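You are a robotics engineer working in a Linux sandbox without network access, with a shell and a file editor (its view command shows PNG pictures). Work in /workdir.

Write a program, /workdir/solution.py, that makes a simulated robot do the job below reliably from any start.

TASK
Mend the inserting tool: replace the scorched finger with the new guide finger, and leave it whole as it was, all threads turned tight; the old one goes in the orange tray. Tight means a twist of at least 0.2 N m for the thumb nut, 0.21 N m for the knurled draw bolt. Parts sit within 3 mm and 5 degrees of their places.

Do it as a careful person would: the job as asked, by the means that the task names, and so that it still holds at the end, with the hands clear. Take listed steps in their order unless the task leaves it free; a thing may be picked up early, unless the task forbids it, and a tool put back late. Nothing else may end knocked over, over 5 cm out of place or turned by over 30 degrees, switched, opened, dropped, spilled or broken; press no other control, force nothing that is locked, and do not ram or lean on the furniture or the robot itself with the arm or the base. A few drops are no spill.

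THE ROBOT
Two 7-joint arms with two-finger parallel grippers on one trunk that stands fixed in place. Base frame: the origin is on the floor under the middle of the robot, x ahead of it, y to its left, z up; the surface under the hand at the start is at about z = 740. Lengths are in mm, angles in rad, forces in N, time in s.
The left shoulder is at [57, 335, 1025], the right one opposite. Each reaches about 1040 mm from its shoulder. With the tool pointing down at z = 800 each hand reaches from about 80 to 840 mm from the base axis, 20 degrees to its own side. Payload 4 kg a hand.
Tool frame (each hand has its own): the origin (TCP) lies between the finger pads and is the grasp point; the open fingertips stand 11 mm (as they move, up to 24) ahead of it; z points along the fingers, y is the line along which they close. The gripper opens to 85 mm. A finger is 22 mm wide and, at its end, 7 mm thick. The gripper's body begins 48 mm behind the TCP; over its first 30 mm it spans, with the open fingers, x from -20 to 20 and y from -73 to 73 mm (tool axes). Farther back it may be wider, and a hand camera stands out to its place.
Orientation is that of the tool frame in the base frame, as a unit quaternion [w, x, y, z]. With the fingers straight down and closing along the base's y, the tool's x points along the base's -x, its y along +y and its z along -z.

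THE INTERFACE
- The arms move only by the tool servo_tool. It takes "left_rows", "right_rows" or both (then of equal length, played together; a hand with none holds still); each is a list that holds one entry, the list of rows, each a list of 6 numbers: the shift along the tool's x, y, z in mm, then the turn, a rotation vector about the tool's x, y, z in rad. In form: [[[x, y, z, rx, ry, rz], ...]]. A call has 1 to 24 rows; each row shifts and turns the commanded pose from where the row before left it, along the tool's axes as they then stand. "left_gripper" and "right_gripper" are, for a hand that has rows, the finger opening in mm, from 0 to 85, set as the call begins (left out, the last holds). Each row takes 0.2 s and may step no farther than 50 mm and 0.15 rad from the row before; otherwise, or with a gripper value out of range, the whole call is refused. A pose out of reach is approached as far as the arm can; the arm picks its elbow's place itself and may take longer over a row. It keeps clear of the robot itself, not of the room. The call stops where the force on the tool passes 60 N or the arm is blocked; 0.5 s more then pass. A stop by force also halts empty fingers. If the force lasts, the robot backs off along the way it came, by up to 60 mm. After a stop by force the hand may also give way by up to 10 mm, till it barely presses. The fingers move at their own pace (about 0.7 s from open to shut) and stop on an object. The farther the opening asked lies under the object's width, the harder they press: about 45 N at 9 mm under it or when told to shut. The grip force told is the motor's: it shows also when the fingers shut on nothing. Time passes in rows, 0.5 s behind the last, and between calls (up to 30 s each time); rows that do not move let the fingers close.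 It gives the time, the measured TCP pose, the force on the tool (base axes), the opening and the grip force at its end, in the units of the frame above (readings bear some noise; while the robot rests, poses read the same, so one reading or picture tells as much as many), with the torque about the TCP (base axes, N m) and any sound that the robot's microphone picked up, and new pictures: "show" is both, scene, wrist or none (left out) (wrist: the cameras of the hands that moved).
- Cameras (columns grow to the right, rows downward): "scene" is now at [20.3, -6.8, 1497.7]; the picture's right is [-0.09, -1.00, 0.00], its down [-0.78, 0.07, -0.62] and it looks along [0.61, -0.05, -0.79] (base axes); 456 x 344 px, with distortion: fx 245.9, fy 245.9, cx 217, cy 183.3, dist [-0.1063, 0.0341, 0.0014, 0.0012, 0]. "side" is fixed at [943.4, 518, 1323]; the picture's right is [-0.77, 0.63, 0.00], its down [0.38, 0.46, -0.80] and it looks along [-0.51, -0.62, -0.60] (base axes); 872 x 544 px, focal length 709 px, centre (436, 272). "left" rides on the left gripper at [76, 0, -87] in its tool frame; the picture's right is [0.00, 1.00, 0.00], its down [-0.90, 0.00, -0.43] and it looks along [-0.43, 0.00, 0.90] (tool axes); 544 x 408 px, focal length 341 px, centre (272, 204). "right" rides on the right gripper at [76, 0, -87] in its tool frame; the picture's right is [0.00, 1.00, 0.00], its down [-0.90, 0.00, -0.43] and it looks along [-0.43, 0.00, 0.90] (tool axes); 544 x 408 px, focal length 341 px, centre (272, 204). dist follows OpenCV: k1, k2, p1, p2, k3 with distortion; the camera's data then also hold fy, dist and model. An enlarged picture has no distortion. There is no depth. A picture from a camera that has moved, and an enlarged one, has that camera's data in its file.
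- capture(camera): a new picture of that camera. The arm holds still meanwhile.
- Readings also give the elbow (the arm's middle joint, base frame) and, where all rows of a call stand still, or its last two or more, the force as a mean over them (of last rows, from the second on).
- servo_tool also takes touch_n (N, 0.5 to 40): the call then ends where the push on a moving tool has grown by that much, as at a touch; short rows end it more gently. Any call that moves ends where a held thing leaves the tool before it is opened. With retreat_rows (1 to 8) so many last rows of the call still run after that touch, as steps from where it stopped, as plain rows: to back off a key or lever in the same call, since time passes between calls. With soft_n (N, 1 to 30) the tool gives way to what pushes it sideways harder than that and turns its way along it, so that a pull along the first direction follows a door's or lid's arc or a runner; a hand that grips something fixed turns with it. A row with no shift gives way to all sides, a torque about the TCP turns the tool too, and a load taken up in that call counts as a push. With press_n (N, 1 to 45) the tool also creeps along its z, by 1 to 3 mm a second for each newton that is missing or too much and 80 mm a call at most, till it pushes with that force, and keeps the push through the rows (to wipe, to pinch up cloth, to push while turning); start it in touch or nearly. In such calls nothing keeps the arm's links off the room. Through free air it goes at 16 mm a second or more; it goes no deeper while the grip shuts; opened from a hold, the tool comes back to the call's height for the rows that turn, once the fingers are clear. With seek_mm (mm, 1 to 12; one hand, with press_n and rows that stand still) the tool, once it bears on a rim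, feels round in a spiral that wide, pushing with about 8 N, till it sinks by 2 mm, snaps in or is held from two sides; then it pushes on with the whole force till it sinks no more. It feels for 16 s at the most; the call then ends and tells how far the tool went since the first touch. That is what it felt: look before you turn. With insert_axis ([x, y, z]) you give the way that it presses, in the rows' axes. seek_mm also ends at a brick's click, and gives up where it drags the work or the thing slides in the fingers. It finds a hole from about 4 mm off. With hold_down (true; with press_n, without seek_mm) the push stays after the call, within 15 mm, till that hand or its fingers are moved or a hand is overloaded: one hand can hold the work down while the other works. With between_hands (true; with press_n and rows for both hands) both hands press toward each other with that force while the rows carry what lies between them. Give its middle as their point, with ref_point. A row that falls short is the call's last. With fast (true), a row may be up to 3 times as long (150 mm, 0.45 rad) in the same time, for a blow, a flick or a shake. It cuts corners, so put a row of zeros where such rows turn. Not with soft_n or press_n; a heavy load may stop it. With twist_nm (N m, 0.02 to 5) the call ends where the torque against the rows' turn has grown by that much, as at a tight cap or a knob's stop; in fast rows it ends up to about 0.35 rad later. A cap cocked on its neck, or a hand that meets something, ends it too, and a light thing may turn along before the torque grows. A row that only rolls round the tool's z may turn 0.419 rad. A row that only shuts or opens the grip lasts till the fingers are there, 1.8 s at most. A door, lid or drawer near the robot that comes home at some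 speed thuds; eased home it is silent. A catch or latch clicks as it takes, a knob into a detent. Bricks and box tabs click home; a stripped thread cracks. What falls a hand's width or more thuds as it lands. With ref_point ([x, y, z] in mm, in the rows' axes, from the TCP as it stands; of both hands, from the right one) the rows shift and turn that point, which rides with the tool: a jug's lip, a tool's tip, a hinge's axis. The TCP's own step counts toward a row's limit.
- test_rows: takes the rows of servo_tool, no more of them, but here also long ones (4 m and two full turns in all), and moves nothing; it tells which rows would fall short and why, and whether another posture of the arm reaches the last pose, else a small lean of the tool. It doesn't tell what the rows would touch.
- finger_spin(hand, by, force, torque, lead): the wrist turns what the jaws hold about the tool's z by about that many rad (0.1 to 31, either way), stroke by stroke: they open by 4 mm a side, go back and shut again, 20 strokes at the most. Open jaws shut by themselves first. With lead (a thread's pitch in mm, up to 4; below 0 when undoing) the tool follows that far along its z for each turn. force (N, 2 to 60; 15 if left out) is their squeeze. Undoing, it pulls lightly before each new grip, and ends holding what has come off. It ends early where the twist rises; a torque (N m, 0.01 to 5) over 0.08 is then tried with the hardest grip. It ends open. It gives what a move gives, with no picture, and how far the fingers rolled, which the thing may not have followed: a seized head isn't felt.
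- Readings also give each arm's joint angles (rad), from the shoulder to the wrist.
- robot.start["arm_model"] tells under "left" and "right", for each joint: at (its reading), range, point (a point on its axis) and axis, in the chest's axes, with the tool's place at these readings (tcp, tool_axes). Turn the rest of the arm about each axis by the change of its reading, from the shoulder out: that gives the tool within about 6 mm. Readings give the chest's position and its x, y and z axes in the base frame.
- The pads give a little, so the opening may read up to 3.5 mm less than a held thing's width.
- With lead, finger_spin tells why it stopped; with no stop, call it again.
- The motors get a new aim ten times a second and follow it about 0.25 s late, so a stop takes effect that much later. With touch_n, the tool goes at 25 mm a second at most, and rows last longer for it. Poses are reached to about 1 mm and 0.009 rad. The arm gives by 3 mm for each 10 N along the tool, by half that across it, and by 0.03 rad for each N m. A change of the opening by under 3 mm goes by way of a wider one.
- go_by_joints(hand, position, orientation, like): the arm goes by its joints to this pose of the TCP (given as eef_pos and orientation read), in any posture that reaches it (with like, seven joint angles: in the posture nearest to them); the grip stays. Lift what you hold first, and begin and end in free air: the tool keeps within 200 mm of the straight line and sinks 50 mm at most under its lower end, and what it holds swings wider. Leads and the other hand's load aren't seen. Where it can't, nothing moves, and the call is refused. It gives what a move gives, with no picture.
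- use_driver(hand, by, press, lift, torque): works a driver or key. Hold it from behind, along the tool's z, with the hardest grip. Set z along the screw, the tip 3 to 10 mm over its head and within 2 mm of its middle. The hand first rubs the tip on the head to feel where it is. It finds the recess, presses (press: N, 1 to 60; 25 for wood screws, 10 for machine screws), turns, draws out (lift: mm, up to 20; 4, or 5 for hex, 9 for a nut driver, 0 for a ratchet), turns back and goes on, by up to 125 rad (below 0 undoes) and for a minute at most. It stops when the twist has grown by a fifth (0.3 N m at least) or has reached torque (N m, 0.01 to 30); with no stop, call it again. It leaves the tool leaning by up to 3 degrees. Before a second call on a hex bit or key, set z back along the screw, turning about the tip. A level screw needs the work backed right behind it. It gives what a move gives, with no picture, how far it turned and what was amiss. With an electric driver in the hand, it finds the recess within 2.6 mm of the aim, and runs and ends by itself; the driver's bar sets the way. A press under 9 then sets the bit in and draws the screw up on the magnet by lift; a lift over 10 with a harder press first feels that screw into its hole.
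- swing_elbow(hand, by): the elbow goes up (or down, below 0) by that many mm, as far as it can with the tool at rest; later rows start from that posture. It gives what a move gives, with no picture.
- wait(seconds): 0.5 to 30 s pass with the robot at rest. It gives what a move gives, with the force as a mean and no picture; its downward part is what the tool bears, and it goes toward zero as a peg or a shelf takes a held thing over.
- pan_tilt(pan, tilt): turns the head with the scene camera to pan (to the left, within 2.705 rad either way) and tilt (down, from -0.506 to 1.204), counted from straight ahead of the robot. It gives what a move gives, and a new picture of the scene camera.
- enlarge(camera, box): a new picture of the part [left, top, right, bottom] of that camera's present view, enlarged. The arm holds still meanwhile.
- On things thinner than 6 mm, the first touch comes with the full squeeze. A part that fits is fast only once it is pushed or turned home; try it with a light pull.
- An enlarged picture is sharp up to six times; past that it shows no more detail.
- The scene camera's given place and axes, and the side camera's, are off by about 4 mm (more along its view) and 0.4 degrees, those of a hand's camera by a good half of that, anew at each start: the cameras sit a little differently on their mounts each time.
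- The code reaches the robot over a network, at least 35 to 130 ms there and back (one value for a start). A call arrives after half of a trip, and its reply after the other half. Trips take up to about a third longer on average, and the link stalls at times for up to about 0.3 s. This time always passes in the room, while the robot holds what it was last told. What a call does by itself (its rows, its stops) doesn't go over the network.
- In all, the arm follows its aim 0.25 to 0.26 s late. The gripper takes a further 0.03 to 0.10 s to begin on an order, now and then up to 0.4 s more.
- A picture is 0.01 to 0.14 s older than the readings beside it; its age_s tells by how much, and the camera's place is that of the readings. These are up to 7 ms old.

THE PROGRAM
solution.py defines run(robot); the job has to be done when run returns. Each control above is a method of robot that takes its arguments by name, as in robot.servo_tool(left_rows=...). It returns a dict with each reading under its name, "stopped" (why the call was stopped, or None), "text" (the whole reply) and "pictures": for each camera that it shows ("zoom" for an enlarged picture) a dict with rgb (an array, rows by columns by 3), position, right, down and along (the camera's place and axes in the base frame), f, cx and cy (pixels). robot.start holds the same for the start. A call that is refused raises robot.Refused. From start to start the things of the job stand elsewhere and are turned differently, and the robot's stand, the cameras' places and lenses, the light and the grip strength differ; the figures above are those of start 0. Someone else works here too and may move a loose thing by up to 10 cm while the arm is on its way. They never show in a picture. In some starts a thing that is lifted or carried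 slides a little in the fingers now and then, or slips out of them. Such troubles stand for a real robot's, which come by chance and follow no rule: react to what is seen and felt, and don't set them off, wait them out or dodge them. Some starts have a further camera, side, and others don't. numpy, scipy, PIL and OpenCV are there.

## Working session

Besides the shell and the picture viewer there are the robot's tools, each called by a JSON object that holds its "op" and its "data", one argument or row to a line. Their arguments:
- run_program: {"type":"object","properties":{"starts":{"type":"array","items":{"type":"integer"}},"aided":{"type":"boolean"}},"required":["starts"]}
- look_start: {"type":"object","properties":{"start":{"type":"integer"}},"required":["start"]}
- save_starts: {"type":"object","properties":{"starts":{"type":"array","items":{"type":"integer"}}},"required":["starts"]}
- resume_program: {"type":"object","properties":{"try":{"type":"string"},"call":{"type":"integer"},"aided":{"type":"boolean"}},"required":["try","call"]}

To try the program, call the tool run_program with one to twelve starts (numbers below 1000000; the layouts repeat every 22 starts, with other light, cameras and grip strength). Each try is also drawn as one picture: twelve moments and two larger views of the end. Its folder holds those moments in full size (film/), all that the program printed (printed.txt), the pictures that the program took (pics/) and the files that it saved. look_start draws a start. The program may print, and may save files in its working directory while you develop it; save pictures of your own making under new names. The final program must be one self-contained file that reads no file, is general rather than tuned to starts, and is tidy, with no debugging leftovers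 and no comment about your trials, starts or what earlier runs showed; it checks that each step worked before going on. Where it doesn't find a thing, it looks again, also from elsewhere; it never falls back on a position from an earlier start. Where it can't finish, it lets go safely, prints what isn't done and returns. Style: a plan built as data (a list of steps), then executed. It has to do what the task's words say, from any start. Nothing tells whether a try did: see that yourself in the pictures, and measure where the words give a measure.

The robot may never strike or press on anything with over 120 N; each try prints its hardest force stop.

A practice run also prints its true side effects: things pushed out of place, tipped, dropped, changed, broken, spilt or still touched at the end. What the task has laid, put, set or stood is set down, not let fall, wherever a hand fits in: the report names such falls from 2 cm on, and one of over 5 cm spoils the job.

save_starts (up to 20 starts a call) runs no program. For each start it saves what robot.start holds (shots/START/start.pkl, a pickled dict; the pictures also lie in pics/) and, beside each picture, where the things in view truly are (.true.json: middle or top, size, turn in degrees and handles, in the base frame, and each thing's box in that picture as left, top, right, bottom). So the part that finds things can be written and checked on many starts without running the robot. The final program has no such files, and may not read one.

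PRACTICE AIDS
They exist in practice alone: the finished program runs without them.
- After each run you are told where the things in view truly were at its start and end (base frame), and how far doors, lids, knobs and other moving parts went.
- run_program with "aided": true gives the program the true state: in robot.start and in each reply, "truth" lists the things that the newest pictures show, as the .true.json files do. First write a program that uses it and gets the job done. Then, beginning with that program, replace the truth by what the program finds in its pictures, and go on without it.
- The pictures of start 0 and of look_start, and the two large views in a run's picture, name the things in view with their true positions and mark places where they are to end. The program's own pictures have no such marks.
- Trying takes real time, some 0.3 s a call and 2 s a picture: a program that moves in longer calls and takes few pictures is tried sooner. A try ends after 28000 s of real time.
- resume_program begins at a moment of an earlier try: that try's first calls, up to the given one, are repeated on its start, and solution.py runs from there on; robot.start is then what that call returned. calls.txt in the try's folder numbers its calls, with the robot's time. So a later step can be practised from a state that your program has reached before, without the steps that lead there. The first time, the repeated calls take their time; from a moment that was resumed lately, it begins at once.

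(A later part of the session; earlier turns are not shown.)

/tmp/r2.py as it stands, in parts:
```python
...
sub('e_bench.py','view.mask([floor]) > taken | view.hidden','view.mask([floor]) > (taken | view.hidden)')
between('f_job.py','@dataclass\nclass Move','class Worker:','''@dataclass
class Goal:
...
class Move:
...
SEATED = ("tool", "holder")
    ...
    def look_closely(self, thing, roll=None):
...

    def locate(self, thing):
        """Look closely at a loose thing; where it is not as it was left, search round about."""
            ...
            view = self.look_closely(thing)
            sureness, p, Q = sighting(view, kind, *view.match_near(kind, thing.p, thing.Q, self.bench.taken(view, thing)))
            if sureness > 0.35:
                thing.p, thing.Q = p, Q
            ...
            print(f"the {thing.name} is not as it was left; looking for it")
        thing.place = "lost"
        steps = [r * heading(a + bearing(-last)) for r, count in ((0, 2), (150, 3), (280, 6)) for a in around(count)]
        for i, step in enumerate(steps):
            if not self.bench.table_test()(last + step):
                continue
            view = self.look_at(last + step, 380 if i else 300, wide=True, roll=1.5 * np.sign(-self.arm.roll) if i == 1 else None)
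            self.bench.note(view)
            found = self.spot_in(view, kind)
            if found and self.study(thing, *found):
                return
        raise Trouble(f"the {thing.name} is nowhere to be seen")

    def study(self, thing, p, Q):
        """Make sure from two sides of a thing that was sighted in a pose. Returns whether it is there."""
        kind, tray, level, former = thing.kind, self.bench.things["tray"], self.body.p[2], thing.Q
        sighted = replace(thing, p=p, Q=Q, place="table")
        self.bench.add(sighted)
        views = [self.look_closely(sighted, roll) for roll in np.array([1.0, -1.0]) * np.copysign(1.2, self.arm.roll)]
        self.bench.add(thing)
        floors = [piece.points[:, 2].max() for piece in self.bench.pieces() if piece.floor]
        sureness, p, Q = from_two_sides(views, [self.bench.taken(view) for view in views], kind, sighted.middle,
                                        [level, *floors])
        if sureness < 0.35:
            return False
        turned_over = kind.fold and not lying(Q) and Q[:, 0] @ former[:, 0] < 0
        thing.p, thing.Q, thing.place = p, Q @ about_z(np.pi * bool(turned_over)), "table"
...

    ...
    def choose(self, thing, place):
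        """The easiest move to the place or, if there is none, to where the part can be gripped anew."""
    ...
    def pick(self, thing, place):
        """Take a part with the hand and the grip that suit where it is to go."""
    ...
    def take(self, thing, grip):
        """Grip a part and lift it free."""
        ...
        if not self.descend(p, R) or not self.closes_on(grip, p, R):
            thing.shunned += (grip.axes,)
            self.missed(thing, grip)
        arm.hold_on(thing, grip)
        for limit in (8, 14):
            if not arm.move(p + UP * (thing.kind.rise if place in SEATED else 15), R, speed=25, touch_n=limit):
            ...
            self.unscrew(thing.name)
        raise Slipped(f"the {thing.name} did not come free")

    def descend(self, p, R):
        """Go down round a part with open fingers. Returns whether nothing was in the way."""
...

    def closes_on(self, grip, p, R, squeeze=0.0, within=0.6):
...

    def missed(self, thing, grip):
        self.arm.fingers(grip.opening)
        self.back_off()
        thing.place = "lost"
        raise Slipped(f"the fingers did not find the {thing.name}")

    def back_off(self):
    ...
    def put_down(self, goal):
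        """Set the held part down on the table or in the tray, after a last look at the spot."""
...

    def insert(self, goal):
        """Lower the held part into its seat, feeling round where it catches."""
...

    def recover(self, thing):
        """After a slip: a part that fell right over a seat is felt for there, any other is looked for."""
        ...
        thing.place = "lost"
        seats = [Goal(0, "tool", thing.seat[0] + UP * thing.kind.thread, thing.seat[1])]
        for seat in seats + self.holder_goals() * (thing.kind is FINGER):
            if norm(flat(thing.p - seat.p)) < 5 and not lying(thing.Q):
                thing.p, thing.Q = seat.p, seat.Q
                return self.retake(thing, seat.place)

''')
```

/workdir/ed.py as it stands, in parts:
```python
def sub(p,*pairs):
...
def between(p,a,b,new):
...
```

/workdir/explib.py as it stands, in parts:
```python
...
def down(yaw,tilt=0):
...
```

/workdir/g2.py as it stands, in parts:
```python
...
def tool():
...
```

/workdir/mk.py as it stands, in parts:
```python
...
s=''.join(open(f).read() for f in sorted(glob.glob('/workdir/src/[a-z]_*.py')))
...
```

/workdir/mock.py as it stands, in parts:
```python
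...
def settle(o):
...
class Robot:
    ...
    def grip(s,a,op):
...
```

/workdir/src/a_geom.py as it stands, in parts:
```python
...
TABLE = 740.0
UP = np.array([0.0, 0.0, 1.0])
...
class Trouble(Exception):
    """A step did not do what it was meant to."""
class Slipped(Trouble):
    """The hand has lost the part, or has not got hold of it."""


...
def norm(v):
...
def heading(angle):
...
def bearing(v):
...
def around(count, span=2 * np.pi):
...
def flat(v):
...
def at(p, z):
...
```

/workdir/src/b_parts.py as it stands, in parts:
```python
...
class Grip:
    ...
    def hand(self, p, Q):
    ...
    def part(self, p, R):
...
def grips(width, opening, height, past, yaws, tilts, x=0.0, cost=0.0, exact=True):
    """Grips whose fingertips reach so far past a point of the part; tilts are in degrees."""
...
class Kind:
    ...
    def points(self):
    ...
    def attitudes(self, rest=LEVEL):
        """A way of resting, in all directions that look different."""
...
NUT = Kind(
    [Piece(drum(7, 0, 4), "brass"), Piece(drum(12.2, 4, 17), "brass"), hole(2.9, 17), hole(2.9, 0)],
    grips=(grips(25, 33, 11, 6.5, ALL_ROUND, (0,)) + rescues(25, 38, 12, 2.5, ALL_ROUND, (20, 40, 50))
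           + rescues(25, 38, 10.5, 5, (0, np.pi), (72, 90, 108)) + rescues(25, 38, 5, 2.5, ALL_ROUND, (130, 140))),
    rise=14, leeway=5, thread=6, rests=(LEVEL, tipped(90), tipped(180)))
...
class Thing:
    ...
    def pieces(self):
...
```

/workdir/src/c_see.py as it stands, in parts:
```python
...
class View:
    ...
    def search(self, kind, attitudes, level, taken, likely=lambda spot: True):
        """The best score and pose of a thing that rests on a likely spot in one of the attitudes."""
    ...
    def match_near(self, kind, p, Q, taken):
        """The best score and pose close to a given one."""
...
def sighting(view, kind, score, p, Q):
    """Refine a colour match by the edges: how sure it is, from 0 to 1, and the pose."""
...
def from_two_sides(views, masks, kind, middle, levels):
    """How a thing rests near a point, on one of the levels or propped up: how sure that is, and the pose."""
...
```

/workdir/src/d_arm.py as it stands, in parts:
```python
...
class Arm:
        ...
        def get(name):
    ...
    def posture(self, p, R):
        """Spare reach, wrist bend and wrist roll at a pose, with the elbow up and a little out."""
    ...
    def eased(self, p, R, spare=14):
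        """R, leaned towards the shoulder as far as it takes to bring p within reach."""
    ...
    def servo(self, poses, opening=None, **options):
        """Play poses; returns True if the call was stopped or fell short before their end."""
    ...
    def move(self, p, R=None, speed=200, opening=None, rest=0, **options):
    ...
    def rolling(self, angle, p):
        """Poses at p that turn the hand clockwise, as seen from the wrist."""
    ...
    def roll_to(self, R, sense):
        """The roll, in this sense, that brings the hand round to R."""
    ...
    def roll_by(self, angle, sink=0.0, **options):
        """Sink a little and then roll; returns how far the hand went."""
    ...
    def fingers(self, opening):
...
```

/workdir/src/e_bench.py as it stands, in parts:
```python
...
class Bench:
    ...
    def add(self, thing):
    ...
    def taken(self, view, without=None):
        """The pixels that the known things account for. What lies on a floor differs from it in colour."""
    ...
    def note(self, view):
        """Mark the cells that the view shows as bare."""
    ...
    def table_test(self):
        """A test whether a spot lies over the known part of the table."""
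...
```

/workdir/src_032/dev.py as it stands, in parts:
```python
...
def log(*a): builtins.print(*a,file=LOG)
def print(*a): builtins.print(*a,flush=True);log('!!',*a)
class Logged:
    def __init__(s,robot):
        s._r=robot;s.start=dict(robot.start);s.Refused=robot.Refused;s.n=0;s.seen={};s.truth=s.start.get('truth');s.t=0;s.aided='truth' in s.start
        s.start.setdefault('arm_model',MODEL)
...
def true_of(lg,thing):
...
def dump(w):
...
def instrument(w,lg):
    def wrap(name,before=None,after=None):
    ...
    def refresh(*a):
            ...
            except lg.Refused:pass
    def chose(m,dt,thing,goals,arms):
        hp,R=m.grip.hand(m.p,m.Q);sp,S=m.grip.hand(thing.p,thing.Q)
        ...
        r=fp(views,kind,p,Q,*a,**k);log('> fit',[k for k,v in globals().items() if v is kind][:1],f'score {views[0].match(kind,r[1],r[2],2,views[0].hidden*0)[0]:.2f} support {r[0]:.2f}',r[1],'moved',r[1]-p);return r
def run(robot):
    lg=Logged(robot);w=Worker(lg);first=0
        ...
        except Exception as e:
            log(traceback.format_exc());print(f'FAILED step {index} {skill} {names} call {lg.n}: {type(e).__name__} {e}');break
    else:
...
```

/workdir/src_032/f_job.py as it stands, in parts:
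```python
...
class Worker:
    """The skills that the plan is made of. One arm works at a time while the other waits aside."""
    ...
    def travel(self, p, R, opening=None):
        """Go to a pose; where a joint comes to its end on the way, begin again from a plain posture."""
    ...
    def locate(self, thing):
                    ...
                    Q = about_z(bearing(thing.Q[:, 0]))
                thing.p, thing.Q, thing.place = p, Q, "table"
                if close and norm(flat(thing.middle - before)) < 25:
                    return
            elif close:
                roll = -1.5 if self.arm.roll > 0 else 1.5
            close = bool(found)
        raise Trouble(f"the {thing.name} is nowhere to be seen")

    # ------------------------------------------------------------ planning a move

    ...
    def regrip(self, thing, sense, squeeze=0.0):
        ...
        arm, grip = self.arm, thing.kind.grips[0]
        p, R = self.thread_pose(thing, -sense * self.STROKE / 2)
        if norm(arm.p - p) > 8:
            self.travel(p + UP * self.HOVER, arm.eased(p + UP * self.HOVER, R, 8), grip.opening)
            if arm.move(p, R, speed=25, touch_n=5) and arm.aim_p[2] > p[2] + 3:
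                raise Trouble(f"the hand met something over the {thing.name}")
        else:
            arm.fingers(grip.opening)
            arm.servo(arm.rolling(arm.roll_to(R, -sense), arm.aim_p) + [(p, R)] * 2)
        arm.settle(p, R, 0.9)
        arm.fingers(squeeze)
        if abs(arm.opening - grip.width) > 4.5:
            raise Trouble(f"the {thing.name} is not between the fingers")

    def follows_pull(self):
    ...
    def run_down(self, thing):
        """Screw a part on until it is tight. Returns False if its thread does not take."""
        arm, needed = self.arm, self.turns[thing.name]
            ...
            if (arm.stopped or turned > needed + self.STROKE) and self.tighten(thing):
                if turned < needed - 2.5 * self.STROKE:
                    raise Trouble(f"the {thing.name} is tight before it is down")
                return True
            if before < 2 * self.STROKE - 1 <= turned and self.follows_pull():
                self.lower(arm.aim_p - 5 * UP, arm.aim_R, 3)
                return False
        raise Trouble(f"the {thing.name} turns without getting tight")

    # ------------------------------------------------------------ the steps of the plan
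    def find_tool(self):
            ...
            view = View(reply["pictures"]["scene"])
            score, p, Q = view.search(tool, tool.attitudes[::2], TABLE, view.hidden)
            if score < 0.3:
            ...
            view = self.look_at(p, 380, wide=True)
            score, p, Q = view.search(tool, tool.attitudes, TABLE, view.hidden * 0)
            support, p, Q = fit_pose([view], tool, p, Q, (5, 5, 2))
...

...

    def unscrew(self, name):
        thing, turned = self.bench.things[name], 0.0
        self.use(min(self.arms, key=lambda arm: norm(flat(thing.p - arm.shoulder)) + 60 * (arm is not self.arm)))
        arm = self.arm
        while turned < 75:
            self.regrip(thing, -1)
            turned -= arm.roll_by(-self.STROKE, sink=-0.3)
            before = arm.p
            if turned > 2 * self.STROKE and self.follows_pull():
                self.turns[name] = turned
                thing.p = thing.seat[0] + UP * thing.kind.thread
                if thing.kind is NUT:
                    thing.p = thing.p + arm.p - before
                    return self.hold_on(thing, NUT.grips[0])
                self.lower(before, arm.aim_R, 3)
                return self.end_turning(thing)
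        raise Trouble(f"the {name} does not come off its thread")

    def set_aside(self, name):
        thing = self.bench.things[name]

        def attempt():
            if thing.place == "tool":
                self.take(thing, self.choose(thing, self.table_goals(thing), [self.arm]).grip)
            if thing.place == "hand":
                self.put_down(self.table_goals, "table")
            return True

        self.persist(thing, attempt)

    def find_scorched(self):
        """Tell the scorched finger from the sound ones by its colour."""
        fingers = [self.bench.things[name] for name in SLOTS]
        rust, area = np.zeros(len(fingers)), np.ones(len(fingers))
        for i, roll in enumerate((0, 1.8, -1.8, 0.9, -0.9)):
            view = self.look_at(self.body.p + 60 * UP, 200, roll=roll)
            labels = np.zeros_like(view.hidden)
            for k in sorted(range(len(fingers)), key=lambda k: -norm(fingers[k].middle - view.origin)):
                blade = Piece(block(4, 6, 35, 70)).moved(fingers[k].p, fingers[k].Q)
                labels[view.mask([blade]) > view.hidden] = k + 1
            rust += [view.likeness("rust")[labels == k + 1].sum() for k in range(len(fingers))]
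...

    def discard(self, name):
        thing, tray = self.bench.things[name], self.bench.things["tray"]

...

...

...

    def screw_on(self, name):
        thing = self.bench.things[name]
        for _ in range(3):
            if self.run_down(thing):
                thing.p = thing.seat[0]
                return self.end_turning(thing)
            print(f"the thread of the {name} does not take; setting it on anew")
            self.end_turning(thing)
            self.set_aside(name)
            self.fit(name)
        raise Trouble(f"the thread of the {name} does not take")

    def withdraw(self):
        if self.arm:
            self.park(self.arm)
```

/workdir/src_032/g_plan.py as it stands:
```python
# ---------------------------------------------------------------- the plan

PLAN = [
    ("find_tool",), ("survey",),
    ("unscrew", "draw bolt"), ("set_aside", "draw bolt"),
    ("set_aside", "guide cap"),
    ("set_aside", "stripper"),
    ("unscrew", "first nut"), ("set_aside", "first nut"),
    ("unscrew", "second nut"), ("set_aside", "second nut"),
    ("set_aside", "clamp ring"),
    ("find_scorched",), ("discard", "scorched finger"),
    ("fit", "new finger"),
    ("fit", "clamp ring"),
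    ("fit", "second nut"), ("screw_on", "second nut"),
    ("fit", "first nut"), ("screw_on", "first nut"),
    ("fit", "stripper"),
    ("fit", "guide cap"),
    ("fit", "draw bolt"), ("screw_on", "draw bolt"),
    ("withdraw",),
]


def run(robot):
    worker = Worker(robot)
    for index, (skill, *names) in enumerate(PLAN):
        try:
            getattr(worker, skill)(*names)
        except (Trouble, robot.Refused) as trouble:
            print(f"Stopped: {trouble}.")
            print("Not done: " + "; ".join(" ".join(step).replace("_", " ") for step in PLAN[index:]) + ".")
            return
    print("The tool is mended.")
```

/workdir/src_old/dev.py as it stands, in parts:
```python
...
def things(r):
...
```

```bash
cd /workdir && python3 /tmp/r2.py && cat > /tmp/r3.py <<'EOF'
from ed import *
sub('a_geom.py','''    """The hand has lost the part, or has not got hold of it."""
''','''    """The hand has lost the part."""


class Missed(Trouble):
    """The hand has not got hold of the part."""
''')
sub('f_job.py',
'''        sighted = replace(thing, p=p, Q=Q, place="table")
        self.bench.add(sighted)
        views = [self.look_closely(sighted, roll) for roll in np.array([1.0, -1.0]) * np.copysign(1.2, self.arm.roll)]
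        self.bench.add(thing)
        floors = [piece.points[:, 2].max() for piece in self.bench.pieces() if piece.floor]
        sureness, p, Q = from_two_sides(views, [self.bench.taken(view) for view in views], kind, sighted.middle,
                                        [level, *floors])
        if sureness < 0.35:
            return False
''','''        thing.p, thing.Q, thing.place = p, Q, "table"
        roll = np.copysign(1.2, self.arm.roll)
        views = [self.look_closely(thing, roll), self.look_closely(thing, -roll)]
        thing.place = "lost"
        levels = [self.body.p[2]] + [piece.points[:, 2].max() for piece in self.bench.pieces() if piece.floor]
        sureness, p, Q = from_two_sides(views, list(map(self.bench.taken, views)), kind, thing.middle, levels)
        if sureness < 0.35:
            return False
''',
'''        kind, tray, level, former = thing.kind, self.bench.things["tray"], self.body.p[2], thing.Q
''','''        kind, tray, former = thing.kind, self.bench.things["tray"], thing.Q
''',
'''            sureness, p, Q = sighting(view, kind, *view.match_near(kind, thing.p, thing.Q, self.bench.taken(view, thing)))
''','''            match = view.match_near(kind, thing.p, thing.Q, self.bench.taken(view, thing))
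            sureness, p, Q = sighting(view, kind, *match)
''',
'''        steps = [r * heading(a + bearing(-last)) for r, count in ((0, 2), (150, 3), (280, 6)) for a in around(count)]
        for i, step in enumerate(steps):
            if not self.bench.table_test()(last + step):
                continue
            view = self.look_at(last + step, 380 if i else 300, wide=True, roll=1.5 * np.sign(-self.arm.roll) if i == 1 else None)
            self.bench.note(view)
            found = self.spot_in(view, kind)
            if found and self.study(thing, *found):
                return
''','''        rings = [r * heading(a + bearing(-last)) for r, count in ((130, 3), (280, 6)) for a in around(count)]
        searches = [(last, 280, None), (last, 380, 1.5), (last, 280, -1.5), *((last + v, 380, None) for v in rings)]
        for target, distance, roll in searches:
            if self.bench.table_test()(target) and norm(flat(target - self.arm.shoulder)) < 900:
                view = self.look_at(target, distance, wide=True, roll=roll)
                self.bench.note(view)
                found = self.spot_in(view, kind)
                if found and self.study(thing, *found):
                    return
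''',
'''            thing.shunned += (grip.axes,)
            self.missed(thing, grip)
        arm.hold_on(thing, grip)
''','''            self.give_way(thing, grip)
        arm.hold_on(thing, replace(grip, exact=grip.exact and place != "tool"))
''',
'''        raise Slipped(f"the {thing.name} did not come free")''','''        raise Missed(f"the {thing.name} did not come free")''',
'''    def missed(self, thing, grip):
        self.arm.fingers(grip.opening)
        self.back_off()
        thing.place = "lost"
        raise Slipped(f"the fingers did not find the {thing.name}")
''','''    def give_way(self, thing, grip):
        """After a miss: a part in its seat gets a second try, any other is looked for."""
        self.arm.fingers(grip.opening)
        self.back_off()
        if thing.place not in SEATED or thing.shunned:
            thing.place = "lost"
        thing.shunned += (grip.axes,)
        raise Missed(f"the fingers did not find the {thing.name}")
''',
'''        thing.place = "lost"
        seats = [''','''        seats = [''',
'''                thing.p, thing.Q = seat.p, seat.Q
                return self.retake(thing, seat.place)
''','''                thing.p, thing.Q, thing.place = seat.p, seat.Q, seat.place
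''',
'''    def insert(self, goal):''','''    def insert(self, goal):''',
'''    def recover(self, thing):''','''    def deliver(self, thing, place):
        if place == "tray":
            self.locate(self.bench.things["tray"])
        goal = self.choose(thing, place).goal
        if goal.place in SEATED:
            self.insert(goal)
        else:
            self.put_down(goal)

    def recover(self, thing):''',
'''        p, R = self.thread_pose(thing, -sense * self.STROKE / 2)
        if norm(arm.p - p) > 8:
            self.travel(p + UP * self.HOVER, arm.eased(p + UP * self.HOVER, R, 8), grip.opening)
            if arm.move(p, R, speed=25, touch_n=5) and arm.aim_p[2] > p[2] + 3:
                raise Trouble(f"the hand met something over the {thing.name}")
        else:
            arm.fingers(grip.opening)
            arm.servo(arm.rolling(arm.roll_to(R, -sense), arm.aim_p) + [(p, R)] * 2)
        arm.settle(p, R, 0.9)
        arm.fingers(squeeze)
        if abs(arm.opening - grip.width) > 4.5:
            raise Trouble(f"the {thing.name} is not between the fingers")
''','''        p, R = self.thread_pose(thing, -sense * self.STROKE / 2)
        if norm(arm.p - p) > 8:
            self.travel(p + UP * self.HOVER, arm.eased(p + UP * self.HOVER, R, 8), grip.opening)
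            arrived = self.descend(p, R)
        else:
            arm.fingers(grip.opening)
            arm.servo(arm.rolling(arm.roll_to(R, -sense), arm.aim_p) + [(p, R)] * 2)
            arrived = True
        if not arrived or not self.closes_on(grip, p, R, squeeze, 0.9):
            self.give_way(thing, grip)
''',
'''        """Screw a part on until it is tight. Returns False if its thread does not take."""''',
'''        """Screw a part on until it is tight. Returns False if its thread does not take it all the way down."""''',
'''                if turned < needed - 2.5 * self.STROKE:
                    raise Trouble(f"the {thing.name} is tight before it is down")
                return True
''','''                return turned > needed - 2.5 * self.STROKE
''',
'''        raise Trouble(f"the {thing.name} turns without getting tight")
''','''        return False
''',
'''            score, p, Q = view.search(tool, tool.attitudes[::2], TABLE, view.hidden)''','''            score, p, Q = view.search(tool, tool.attitudes()[::2], TABLE, view.hidden)''',
'''tool.attitudes, TABLE, view.hidden * 0)''','''tool.attitudes(), TABLE, view.hidden * 0)''')
between('f_job.py','    def unscrew(self','    def find_scorched','''    def unscrew(self, name):
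        """Undo a thread. A nut stays in the hand; the bolt is left loose, to be drawn out with another grip."""
        thing, turned = self.bench.things[name], 0.0
        self.use(min(self.arms, key=lambda arm: norm(flat(thing.p - arm.shoulder)) + 60 * (arm is not self.arm)))
        arm, known = self.arm, self.turns.get(name, 0.0)
        while turned < 75 and thing.place == "tool":
            try:
                self.regrip(thing, -1)
            except Missed as miss:
                print(miss)
                continue
            turned -= arm.roll_by(-self.STROKE, sink=-0.3)
            before, self.turns[name] = arm.p, known or turned
            if turned > 2 * self.STROKE - 1 and self.follows_pull():
                thing.p = thing.seat[0] + UP * thing.kind.thread
                if thing.kind is NUT:
                    thing.p = thing.p + arm.p - before
                    return arm.hold_on(thing, NUT.grips[0])
                arm.move(before + 0.5 * UP, speed=10, touch_n=3)
                return self.end_turning(thing)
        if thing.place == "tool" or not turned:
            raise Trouble(f"the {name} does not come off its thread")

    def bring(self, name, place):
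        """Move a part to the table, the tray or its seat in the tool, finding it again whenever it gets away."""
        thing = self.bench.things[name]
        thing.shunned = ()
        for _ in range(self.TRIES):
            try:
                if thing.place == "lost":
                    self.locate(thing)
                if thing.place == place != "tool":
                    return
                if thing.place != "hand":
                    self.pick(thing, place)
                self.deliver(thing, place)
                if thing.place == place:
                    return
            except Missed as miss:
                print(f"{miss}; trying again")
            except Slipped as slip:
                print(f"{slip}; trying again")
                self.recover(thing)
        raise Trouble(f"the {name} could not be brought to the {place}")

''')
between('f_job.py','    def discard(self',None,'''    def screw_on(self, name):
        thing = self.bench.things[name]
        for _ in range(3):
            try:
                tight = self.run_down(thing)
                self.end_turning(thing)
                if tight:
                    thing.p = thing.seat[0]
                    return
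            except Missed as miss:
                print(miss)
            print(f"the {name} does not run down its thread; setting it on anew")
            self.bring(name, "tool")
        raise Trouble(f"the {name} does not run down its thread")

    def withdraw(self):
        if self.arm:
            self.park(self.arm)

    def stand_down(self):
        """Leave off safely: set down what the hand holds, open it and take it away."""
        def unload():
            if self.arm.held:
                self.bring(self.arm.held.name, "table")

        def open_up():
            if self.arm.held:
                self.arm.move(at(self.arm.aim_p, TABLE), speed=20, touch_n=3)
            self.arm.held = None
            self.arm.fingers(min(self.arm.opening + 12, 85))
            self.back_off()

        for step in (unload, open_up, self.withdraw) if self.arm else ():
            try:
                step()
            except (Trouble, self.robot.Refused) as trouble:
                print(f"While leaving off: {trouble}.")


''')
open('/workdir/src/g_plan.py','w').write('''# ---------------------------------------------------------------- the plan

PLAN = [
    ("find_tool",), ("survey",),
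    ("unscrew", "draw bolt"), ("bring", "draw bolt", "table"),
    ("bring", "guide cap", "table"),
    ("bring", "stripper", "table"),
    ("unscrew", "first nut"), ("bring", "first nut", "table"),
    ("unscrew", "second nut"), ("bring", "second nut", "table"),
    ("bring", "clamp ring", "table"),
    ("find_scorched",), ("bring", "scorched finger", "tray"),
    ("bring", "new finger", "tool"),
    ("bring", "clamp ring", "tool"),
    ("bring", "second nut", "tool"), ("screw_on", "second nut"),
    ("bring", "first nut", "tool"), ("screw_on", "first nut"),
    ("bring", "stripper", "tool"),
    ("bring", "guide cap", "tool"),
    ("bring", "draw bolt", "tool"), ("screw_on", "draw bolt"),
    ("withdraw",),
]


def in_words(step):
    skill, *names = step
    return f"{skill.replace('_', ' ')} {' to '.join('the ' + name for name in names)}".strip()


def run(robot):
    worker = Worker(robot)
    for index, (skill, *names) in enumerate(PLAN):
        try:
            getattr(worker, skill)(*names)
        except (Trouble, robot.Refused) as trouble:
            print(f"Stopped: {trouble}.")
            print(f"Not done: {'; '.join(map(in_words, PLAN[index:]))}.")
            worker.stand_down()
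            return
    print("The tool is mended.")
''')
between('dev.py','    def chose(','def run(robot)','''    def chose(m,dt,thing,place):
        g=m.goal;hp,R=m.grip.hand(g.p,g.Q);sp,S=m.grip.hand(thing.p,thing.Q)
        log(f'> choose {thing.name} {thing.place}->{g.place} {m.arm.side} exact {m.grip.exact} gripyaw {np.degrees(m.grip.yaw):.0f} tilt {np.degrees(np.arccos(np.clip(-m.grip.axes[2,2],-1,1))):.0f} off {m.grip.offset} to {g.p} yaw {np.degrees(bearing(g.Q[:,0])):.0f} tilt {np.degrees(np.arccos(np.clip(g.Q[2,2],-1,1))):.0f} posture',np.array(m.arm.posture(sp,S)),np.array(m.arm.posture(hp,R)),f'{dt:.1f}s')
    wrap('choose',after=chose)
    wrap('take',before=lambda th,g:(refresh(),log('> take',th.name,th.place,true_of(lg,th))),after=lambda r,dt,th,g:log('> taken',th.name,true_of(lg,th)))
    wrap('lower',before=lambda *a,**k:log('> lower',true_of(lg,w.arm.held)),after=lambda r,dt,*a,**k:log(f'> height {r:.1f}'))
    def lg_go(r,dt,place):log('> released',last[0].name,true_of(lg,last[0]))
    last=[None]
    wrap('let_go',before=lambda place:last.__setitem__(0,w.arm.held),after=lg_go)
    wrap('locate',after=lambda r,dt,th:log('> located',th.name,th.place,th.p,true_of(lg,th),f'{dt:.0f}s'))
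    wrap('study',before=lambda th,p,Q:log('> study',th.name,p+Q@th.kind.middle,'tilt',tilt_of(Q)))
    wrap('calibrate',after=lambda r,dt,v:log('> calibrated',w.arm.side,w.body.p,np.degrees(bearing(w.body.Q[:,0])).round(2),w.arm.mount[:3],np.degrees(w.arm.mount[3:]),w.arm.shift))
    wrap('recover',before=lambda th:(refresh(),log('> recover',th.name,th.place,true_of(lg,th))))
    G=globals()
    def spy(name):
        f=G[name]
        def g(*a):
            r=f(*a);log(f'> {name} {r[0]:.2f}',r[1],'tilt',tilt_of(r[2]),f'(match {a[2]:.2f})' if name=='sighting' else '');return r
        G[name]=g
    spy('sighting');spy('from_two_sides')
    for a in w.arms:
        def look(a=a,f=a.look):
            if a.held:lg.loads.append((lg.n+1,a.held.name,kind_name(a.held.kind),a.side,a.p,a.R,a.opening,a.held.p,a.held.Q,a.mount,a.table,a.shift));pickle.dump(lg.loads,open('loads.pkl','wb'))
            v=f()
            if a.held:log('> load',a.held.name,true_of(lg,a.held))
            return v
        a.look=look
    if 'scenario' in G:scenario(w,lg,wrap)
def tilt_of(Q):return round(np.degrees(np.arccos(np.clip(Q[2,2],-1,1))))
def kind_name(kind):return [k for k,v in globals().items() if v is kind][0]
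''')
sub('dev.py','s.seen={};','s.seen={};s.loads=[];',"""tilt {t['tilt']}\"""","""tilt {t['tilt']} (belief {tilt_of(thing.Q)})\"""",
"{type(e).__name__} {e}');break","{type(e).__name__} {e}');w.stand_down();break")
EOF
python3 /tmp/r3.py && python3 mk.py && time python3 mock.py 0 && grep -E "^> (choose|sight|from)" mockout/0/log.txt | cut -c1-200 | head -50
```

```text
done 800.4 456 {'draw bolt': 32, 'first nut': 41, 'second nut': 41}
layout 0 OK
> sighting 0.00 [0. 0. 0.] tilt 0 (match 0.00)
> sighting 0.00 [646.1 139.9 740.5] tilt 0 (match 0.23)
> sighting 0.95 [ 564.  -110.9  741.1] tilt 0 (match 0.95)
> sighting 0.82 [ 664.7 -110.   740.5] tilt 0 (match 0.90)
> choose draw bolt tool->table left exact True gripyaw 165 tilt 55 off [ 14.2  -3.8 100.3] to [459.9 179.2 743.5] yaw -56 tilt 82 posture [119.3   1.3   2.1] [211.4   1.   -1. ] 0.6s
> choose draw bolt tool->table left exact True gripyaw 165 tilt 55 off [ 14.2  -3.8 100.3] to [459.9 179.2 743.5] yaw -56 tilt 82 posture [119.3   1.3   2.1] [211.4   1.   -1. ] 0.6s
> choose draw bolt hand->table left exact False gripyaw 165 tilt 55 off [ 14.2  -3.8 100.3] to [459.9 179.2 743.5] yaw -56 tilt 82 posture [109.1   1.4   2. ] [211.4   1.   -1. ] 0.1s
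> choose guide cap tool->table left exact True gripyaw 180 tilt 0 off [ 0.   0.  23.9] to [443.9  40.8 740.5] yaw 90 tilt 0 posture [127.8   1.1   0.9] [252.    0.7   0.5] 1.6s
> choose guide cap tool->table left exact True gripyaw 180 tilt 0 off [ 0.   0.  23.9] to [443.9  40.8 740.5] yaw 90 tilt 0 posture [127.8   1.1   0.9] [252.    0.7   0.5] 1.6s
> choose guide cap hand->table left exact False gripyaw 180 tilt 0 off [-0.  -0.  23.9] to [443.9  40.8 740.5] yaw 90 tilt 0 posture [119.2   1.2   0.9] [252.    0.7   0.5] 0.1s
> choose stripper tool->table left exact True gripyaw 225 tilt 0 off [ 0.  0. 84.] to [563.9 340.8 740.5] yaw 90 tilt 0 posture [125.5   1.2   0.1] [219.4   0.9   0.4] 1.8s
> choose stripper tool->table left exact True gripyaw 225 tilt 0 off [ 0.  0. 84.] to [563.9 340.8 740.5] yaw 90 tilt 0 posture [125.5   1.2   0.1] [219.4   0.9   0.4] 1.9s
> choose stripper hand->table left exact False gripyaw 225 tilt 0 off [-0. -0. 84.] to [563.9 340.8 740.5] yaw 90 tilt 0 posture [105.6   1.3   0.2] [219.4   0.9   0.4] 0.0s
> choose first nut hand->table left exact True gripyaw 0 tilt 0 off [-0.   0.  28.4] to [523.9   0.8 740.5] yaw -0 tilt 0 posture [106.3   1.2  -2.3] [163.8   0.9  -0.9] 0.1s
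> choose second nut hand->table left exact True gripyaw 0 tilt 0 off [-0.   0.  28.4] to [583.9 240.8 740.5] yaw 45 tilt 0 posture [153.4   1.   -2.3] [201.    0.8  -1.5] 0.1s
> choose clamp ring tool->table left exact True gripyaw 180 tilt 0 off [ 0.   0.  22.3] to [563.9 460.8 740.5] yaw 150 tilt 0 posture [137.4   1.    0.9] [212.3   0.8   0.4] 0.2s
> choose clamp ring tool->table left exact True gripyaw 180 tilt 0 off [ 0.   0.  22.3] to [563.9 460.8 740.5] yaw 150 tilt 0 posture [137.4   1.    0.9] [212.3   0.8   0.4] 0.2s
> choose clamp ring hand->table left exact False gripyaw 180 tilt 0 off [-0.  -0.  22.3] to [563.9 460.8 740.5] yaw 150 tilt 0 posture [124.    1.2   0.9] [212.3   0.8   0.4] 0.1s
> choose scorched finger tool->tray left exact True gripyaw 90 tilt 0 off [ 0.   0.  76.5] to [ 549.1 -147.   748.1] yaw 158 tilt 52 posture [150.9   1.1   1.4] [97.5  1.1  2. ] 0.9s
> choose scorched finger tool->tray left exact True gripyaw 90 tilt 0 off [ 0.   0.  76.5] to [ 549.1 -147.   748.1] yaw 158 tilt 52 posture [150.9   1.1   1.4] [97.5  1.1  2. ] 0.8s
> sighting 0.86 [ 564.  -111.   740.5] tilt 0 (match 0.87)
> choose scorched finger hand->tray left exact False gripyaw 90 tilt 0 off [-0.   0.  76.5] to [ 549.1 -147.   747.5] yaw 158 tilt 52 posture [26.4  1.6  1.6] [97.5  1.1  2. ] 0.2s
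> choose new finger holder->tool left exact True gripyaw 90 tilt 12 off [-0.  -3.  76.2] to [587.7 110.  759. ] yaw 150 tilt 0 posture [33.6  1.2 -0.8] [140.1   1.1   1.7] 0.0s
> sighting 0.65 [ 664.7 -110.   740.6] tilt 0 (match 0.83)
> choose new finger holder->tool left exact True gripyaw 90 tilt 12 off [-0.  -3.  76.2] to [587.7 110.  759. ] yaw 150 tilt 0 posture [33.6  1.2 -0.8] [140.1   1.1   1.7] 0.0s
> choose new finger hand->tool left exact True gripyaw 90 tilt 12 off [-0.  -3.  76.2] to [587.7 110.  759. ] yaw 150 tilt 0 posture [20.4  1.4 -0.8] [140.1   1.1   1.7] 0.0s
> choose clamp ring table->tool left exact True gripyaw 180 tilt 0 off [ 0.   0.  22.3] to [605.  100.  778.5] yaw 90 tilt 0 posture [212.3   0.8   0.4] [137.4   1.    0.9] 0.0s
> sighting 0.82 [563.9 460.7 740.6] tilt 0 (match 0.91)
> choose clamp ring table->tool left exact True gripyaw 180 tilt 0 off [ 0.   0.  22.3] to [605.  100.  778.5] yaw 90 tilt 0 posture [212.3   0.8   0.4] [137.4   1.    0.9] 0.0s
> choose clamp ring hand->tool left exact True gripyaw 180 tilt 0 off [-0.   0.  22.3] to [605.  100.  778.5] yaw 90 tilt 0 posture [210.8   0.8   0.4] [137.4   1.    0.9] 0.0s
> choose second nut table->tool left exact True gripyaw 270 tilt 0 off [ 0.   0.  28.6] to [605.  162.  796.5] yaw -33 tilt 0 posture [200.9   0.8   0.2] [154.3   1.    1.6] 0.2s
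> sighting 0.91 [584.  240.8 740.6] tilt 0 (match 0.96)
> choose second nut table->tool left exact True gripyaw 270 tilt 0 off [ 0.   0.  28.6] to [605.  162.  796.5] yaw -33 tilt 0 posture [200.9   0.8   0.2] [154.3   1.    1.6] 0.2s
> choose second nut hand->tool left exact True gripyaw 270 tilt 0 off [-0.  -0.  28.6] to [605.  162.  796.5] yaw -33 tilt 0 posture [199.2   0.9   0.3] [154.3   1.    1.6] 0.0s
> choose first nut table->tool left exact True gripyaw 300 tilt 0 off [ 0.   0.  28.6] to [605.   38.  796.5] yaw -41 tilt 0 posture [163.7   0.9   0.1] [107.2   1.1   1. ] 0.2s
> sighting 0.90 [523.9   0.9 740.5] tilt 0 (match 0.95)
> choose first nut table->tool left exact True gripyaw 300 tilt 0 off [ 0.   0.  28.6] to [605.   38.  796.5] yaw -41 tilt 0 posture [163.8   0.9   0.1] [107.2   1.1   1. ] 0.2s
> choose first nut hand->tool left exact True gripyaw 300 tilt 0 off [ 0.  -0.  28.6] to [605.   38.  796.5] yaw -41 tilt 0 posture [162.2   0.9   0.1] [107.2   1.1   1. ] 0.0s
> choose stripper table->tool left exact True gripyaw 225 tilt 0 off [ 0.  0. 84.] to [605.  100.  778.5] yaw 90 tilt 0 posture [219.4   0.9   0.4] [125.5   1.2   0.1] 0.6s
> sighting 0.72 [563.9 340.8 740.6] tilt 0 (match 0.97)
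> choose stripper table->tool left exact True gripyaw 225 tilt 0 off [ 0.  0. 84.] to [605.  100.  778.5] yaw 90 tilt 0 posture [219.4   0.9   0.4] [125.5   1.2   0.1] 0.6s
> choose stripper hand->tool left exact True gripyaw 225 tilt 0 off [ 0.  0. 84.] to [605.  100.  778.5] yaw 90 tilt 0 posture [216.    0.9   0.5] [125.5   1.2   0.1] 0.0s
> choose guide cap table->tool left exact True gripyaw 195 tilt 0 off [ 0.   0.  23.9] to [605. 100. 829.] yaw 90 tilt 0 posture [252.    0.7   0.2] [127.8   1.1   0.7] 0.2s
> sighting 0.93 [443.9  40.8 740.6] tilt 0 (match 0.97)
> choose guide cap table->tool left exact True gripyaw 195 tilt 0 off [ 0.   0.  23.9] to [605. 100. 829.] yaw 90 tilt 0 posture [252.    0.7   0.2] [127.8   1.1   0.7] 0.2s
> choose guide cap hand->tool left exact True gripyaw 195 tilt 0 off [-0.  -0.  23.9] to [605. 100. 829.] yaw 90 tilt 0 posture [250.2   0.8   0.2] [127.8   1.1   0.7] 0.0s
> choose draw bolt table->tool left exact True gripyaw 165 tilt 55 off [ 14.2  -3.8 100.3] to [605.  100.  774.9] yaw 90 tilt 0 posture [211.4   1.   -1. ] [119.3   1.3   2.1] 0.0s
> sighting 0.80 [459.6 178.6 743.5] tilt 83 (match 0.85)
> choose draw bolt table->tool left exact True gripyaw 165 tilt 55 off [ 14.2  -3.8 100.3] to [605.  100.  774.9] yaw 90 tilt 0 posture [211.6   1.   -1. ] [119.3   1.3   2.1] 0.0s
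> choose draw bolt hand->tool left exact True gripyaw 165 tilt 55 off [ 14.2  -3.8 100.3] to [605.  100.  774.9] yaw 90 tilt 0 posture [210.8   1.   -1. ] [119.3   1.3   2.1] 0.0s
real	0m35.049s
user	0m32.969s
sys	0m1.159s
```

{"op": "run_program", "data": {
  "starts": [59,52,61,65],
  "aided": true
}}

```text
start 59: the program ran to its end; ended at 890 s after 459 calls; force stops 0; side effects: none; picture: runs/033_start59/film.png
truly, at the start (base frame, mm): guide finger middle [455.0, 130.0, 797.0], turned -90.0 degrees; guide finger middle [472.0, 140.0, 797.0], turned -30.0 degrees; guide finger middle [472.0, 160.0, 797.0], turned 30.0 degrees; guide finger middle [455.0, 170.0, 797.0], turned 90.0 degrees; guide finger middle [515.0, -60.0, 783.0], turned -90.0 degrees; guide finger middle [438.0, 140.0, 797.0], turned -150.0 degrees; clamp ring middle [455.0, 150.0, 784.0], turned -90.0 degrees; bronze stripper middle [455.0, 150.0, 814.0], turned -90.0 degrees; guide cap middle [455.0, 150.0, 839.0], turned -90.0 degrees; thumb nut middle [455.0, 212.0, 798.0], turned -90.0 degrees; thumb nut middle [455.0, 88.0, 799.0], turned -90.0 degrees; knurled draw bolt middle [455.0, 150.0, 818.0], turned -90.0 degrees; scorched finger middle [438.0, 160.0, 797.0], turned 150.0 degrees; orange tray top [385.0, -170.0, 744.0], turned -90.0 degrees; orange tray middle [385.0, -170.0, 755.0], turned -90.0 degrees; inserting tool leaflet middle [663.0, 137.0, 873.0], turned -94.0 degrees
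truly, at the end (base frame, mm): guide finger middle [455.0, 130.0, 797.0], turned -90.0 degrees; guide finger middle [472.0, 140.0, 797.0], turned -30.0 degrees; guide finger middle [472.0, 160.0, 797.0], turned 30.0 degrees; guide finger middle [455.0, 171.0, 797.0], turned 90.0 degrees; guide finger middle [437.0, 161.0, 797.0], turned 150.0 degrees; guide finger middle [437.0, 140.0, 797.0], turned -150.0 degrees; clamp ring middle [455.0, 150.0, 784.0], turned -90.0 degrees; bronze stripper middle [444.0, -7.0, 776.0], turned -133.0 degrees; guide cap middle [446.0, 334.0, 750.0], turned -90.0 degrees; thumb nut middle [455.0, 212.0, 798.0], turned 138.0 degrees; thumb nut middle [368.0, 54.0, 748.0], turned 49.0 degrees; knurled draw bolt middle [327.0, -25.0, 749.0], turned 166.0 degrees; scorched finger middle [381.0, -172.0, 747.0], turned -45.0 degrees; orange tray top [385.0, -170.0, 744.0], turned -90.0 degrees; through screw middle [415.0, 707.0, 784.0], turned -90.0 degrees; through screw middle [415.0, 733.0, 784.0], turned -90.0 degrees
the draw bolt has slid by 6 mm in the fingers
the first nut has slid by 5 mm in the fingers
the second nut has slid by 5 mm in the fingers
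the scorched finger has slid by 7 mm in the fingers
the clamp ring slipped out of the hand; trying again
the first nut has slid by 5 mm in the fingers
the first nut has slid by 4 mm in the fingers
the first nut has slid by 4 mm in the fingers
the first nut has slid by 4 mm in the fingers
the first nut has slid by 4 mm in the fingers
FAILED step 17 bring ['first nut', 'tool'] call 450: Trouble the first nut could not be brought to the tool

start 52: the program ran to its end; ended at 1289 s after 639 calls; force stops 0; side effects: none; picture: runs/033_start52/film.png
truly, at the start (base frame, mm): guide finger middle [605.0, -20.0, 797.0], turned -90.0 degrees; guide finger middle [622.0, -10.0, 797.0], turned -30.0 degrees; guide finger middle [622.0, 10.0, 797.0], turned 30.0 degrees; guide finger middle [605.0, 20.0, 797.0], turned 90.0 degrees; guide finger middle [665.0, -210.0, 783.0], turned -90.0 degrees; guide finger middle [588.0, -10.0, 797.0], turned -150.0 degrees; clamp ring middle [605.0, 0.0, 784.0], turned -90.0 degrees; bronze stripper middle [605.0, 0.0, 814.0], turned -90.0 degrees; guide cap middle [605.0, 0.0, 839.0], turned -90.0 degrees; thumb nut middle [605.0, 62.0, 798.0], turned -90.0 degrees; thumb nut middle [605.0, -62.0, 799.0], turned -90.0 degrees; knurled draw bolt middle [605.0, 0.0, 818.0], turned -90.0 degrees; scorched finger middle [588.0, 10.0, 797.0], turned 150.0 degrees; orange tray top [578.0, -187.0, 744.0], turned 83.0 degrees; orange tray middle [578.0, -187.0, 755.0], turned 83.0 degrees
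truly, at the end (base frame, mm): guide finger middle [623.0, 10.0, 797.0], turned 30.0 degrees; guide finger middle [605.0, 21.0, 797.0], turned 90.0 degrees; guide finger middle [587.0, 11.0, 797.0], turned 150.0 degrees; guide finger middle [587.0, -10.0, 797.0], turned -150.0 degrees; clamp ring middle [604.0, 0.0, 784.0], turned -90.0 degrees; bronze stripper middle [605.0, 1.0, 814.0], turned -89.0 degrees; guide cap middle [605.0, 1.0, 839.0], turned -90.0 degrees; thumb nut middle [605.0, 62.0, 798.0], turned 160.0 degrees; thumb nut middle [605.0, -62.0, 798.0], turned 61.0 degrees; knurled draw bolt middle [605.0, 0.0, 818.0], turned 154.0 degrees; scorched finger middle [577.0, -193.0, 747.0], turned 157.0 degrees; orange tray top [578.0, -187.0, 744.0], turned 83.0 degrees; cross screwdriver middle [470.0, 690.0, 755.0], turned 86.0 degrees
the draw bolt has slid by 6 mm in the fingers
the first nut has slid by 4 mm in the fingers
the second nut has slid by 4 mm in the fingers
the clamp ring slipped out of the hand; trying again
the fingers did not find the clamp ring; trying again
the fingers did not find the clamp ring; trying again
the draw bolt is not as it was left; looking for it
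the draw bolt has slid by 5 mm in the fingers
the draw bolt is not as it was left; looking for it
done 1288.6 639 {'draw bolt': 28, 'first nut': 41, 'second nut': 41}

start 61: the program ran to its end; ended at 873 s after 442 calls; force stops 0; side effects: none; picture: runs/033_start61/film.png
truly, at the start (base frame, mm): guide finger middle [455.0, 130.0, 797.0], turned -90.0 degrees; guide finger middle [472.0, 140.0, 797.0], turned -30.0 degrees; guide finger middle [472.0, 160.0, 797.0], turned 30.0 degrees; guide finger middle [455.0, 170.0, 797.0], turned 90.0 degrees; guide finger middle [515.0, -60.0, 783.0], turned -90.0 degrees; guide finger middle [438.0, 140.0, 797.0], turned -150.0 degrees; clamp ring middle [455.0, 150.0, 784.0], turned -90.0 degrees; bronze stripper middle [455.0, 150.0, 814.0], turned -90.0 degrees; guide cap middle [455.0, 150.0, 839.0], turned -90.0 degrees; thumb nut middle [455.0, 212.0, 798.0], turned -90.0 degrees; thumb nut middle [455.0, 88.0, 799.0], turned -90.0 degrees; knurled draw bolt middle [455.0, 150.0, 818.0], turned -90.0 degrees; scorched finger middle [438.0, 160.0, 797.0], turned 150.0 degrees; orange tray top [400.0, -23.0, 744.0], turned -168.0 degrees; orange tray middle [400.0, -23.0, 755.0], turned -168.0 degrees; inserting tool leaflet middle [719.0, 210.0, 873.0], turned -103.0 degrees
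truly, at the end (base frame, mm): guide finger middle [455.0, 130.0, 797.0], turned -90.0 degrees; guide finger middle [472.0, 140.0, 797.0], turned -30.0 degrees; guide finger middle [472.0, 160.0, 797.0], turned 30.0 degrees; guide finger middle [455.0, 170.0, 797.0], turned 90.0 degrees; guide finger middle [437.0, 160.0, 797.0], turned 150.0 degrees; guide finger middle [437.0, 140.0, 797.0], turned -150.0 degrees; clamp ring middle [455.0, 150.0, 784.0], turned -90.0 degrees; bronze stripper middle [325.0, 90.0, 776.0], turned -44.0 degrees; guide cap middle [425.0, 329.0, 750.0], turned -90.0 degrees; thumb nut middle [455.0, 212.0, 798.0], turned 154.0 degrees; thumb nut middle [444.0, -151.0, 748.0], turned -119.0 degrees; knurled draw bolt middle [505.0, 348.0, 749.0], turned -146.0 degrees; scorched finger middle [400.0, -23.0, 747.0], turned 135.0 degrees; orange tray top [400.0, -23.0, 744.0], turned -168.0 degrees; through screw middle [415.0, 733.0, 784.0], turned -90.0 degrees; cross screwdriver middle [320.0, 840.0, 755.0], turned 86.0 degrees
the first nut has slid by 4 mm in the fingers
the scorched finger has slid by 7 mm in the fingers
the first nut has slid by 4 mm in the fingers
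the first nut is not as it was left; looking for it
the first nut has slid by 5 mm in the fingers
the first nut has slid by 4 mm in the fingers
the first nut has slid by 4 mm in the fingers
the first nut has slid by 4 mm in the fingers
FAILED step 17 bring ['first nut', 'tool'] call 433: Trouble the first nut could not be brought to the tool

start 65: the program ran to its end; ended at 1152 s after 593 calls; force stops 0; side effects: none; picture: runs/033_start65/film.png
truly, at the start (base frame, mm): guide finger middle [640.0, -422.0, 797.0], turned -120.0 degrees; guide finger middle [660.0, -422.0, 797.0], turned -60.0 degrees; guide finger middle [670.0, -405.0, 797.0], turned 0.0 degrees; guide finger middle [440.0, -465.0, 783.0], turned 180.0 degrees; guide finger middle [640.0, -388.0, 797.0], turned 120.0 degrees; clamp ring middle [650.0, -405.0, 784.0], turned 180.0 degrees; bronze stripper middle [650.0, -405.0, 814.0], turned -180.0 degrees; guide cap middle [650.0, -405.0, 839.0], turned 180.0 degrees; thumb nut middle [712.0, -405.0, 798.0], turned 180.0 degrees; thumb nut middle [588.0, -405.0, 799.0], turned -180.0 degrees; knurled draw bolt middle [650.0, -405.0, 818.0], turned 180.0 degrees; scorched finger middle [660.0, -388.0, 797.0], turned 60.0 degrees; orange tray top [460.0, -356.0, 744.0], turned -17.0 degrees; orange tray middle [460.0, -356.0, 755.0], turned -17.0 degrees; inserting tool leaflet middle [710.0, -649.0, 873.0], turned -175.0 degrees
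truly, at the end (base frame, mm): guide finger middle [660.0, -422.0, 797.0], turned -60.0 degrees; guide finger middle [671.0, -405.0, 797.0], turned 0.0 degrees; guide finger middle [660.0, -387.0, 797.0], turned 60.0 degrees; clamp ring middle [651.0, -405.0, 784.0], turned 180.0 degrees; bronze stripper middle [650.0, -405.0, 814.0], turned -180.0 degrees; guide cap middle [650.0, -405.0, 839.0], turned 180.0 degrees; thumb nut middle [712.0, -405.0, 798.0], turned 53.0 degrees; knurled draw bolt middle [650.0, -405.0, 818.0], turned -88.0 degrees; scorched finger middle [455.0, -351.0, 747.0], turned 45.0 degrees; orange tray top [460.0, -356.0, 744.0], turned -17.0 degrees
the second nut has slid by 5 mm in the fingers
the new finger has slid by 6 mm in the fingers
the draw bolt has slid by 5 mm in the fingers
done 1151.7 593 {'draw bolt': 28, 'first nut': 41, 'second nut': 41}
```

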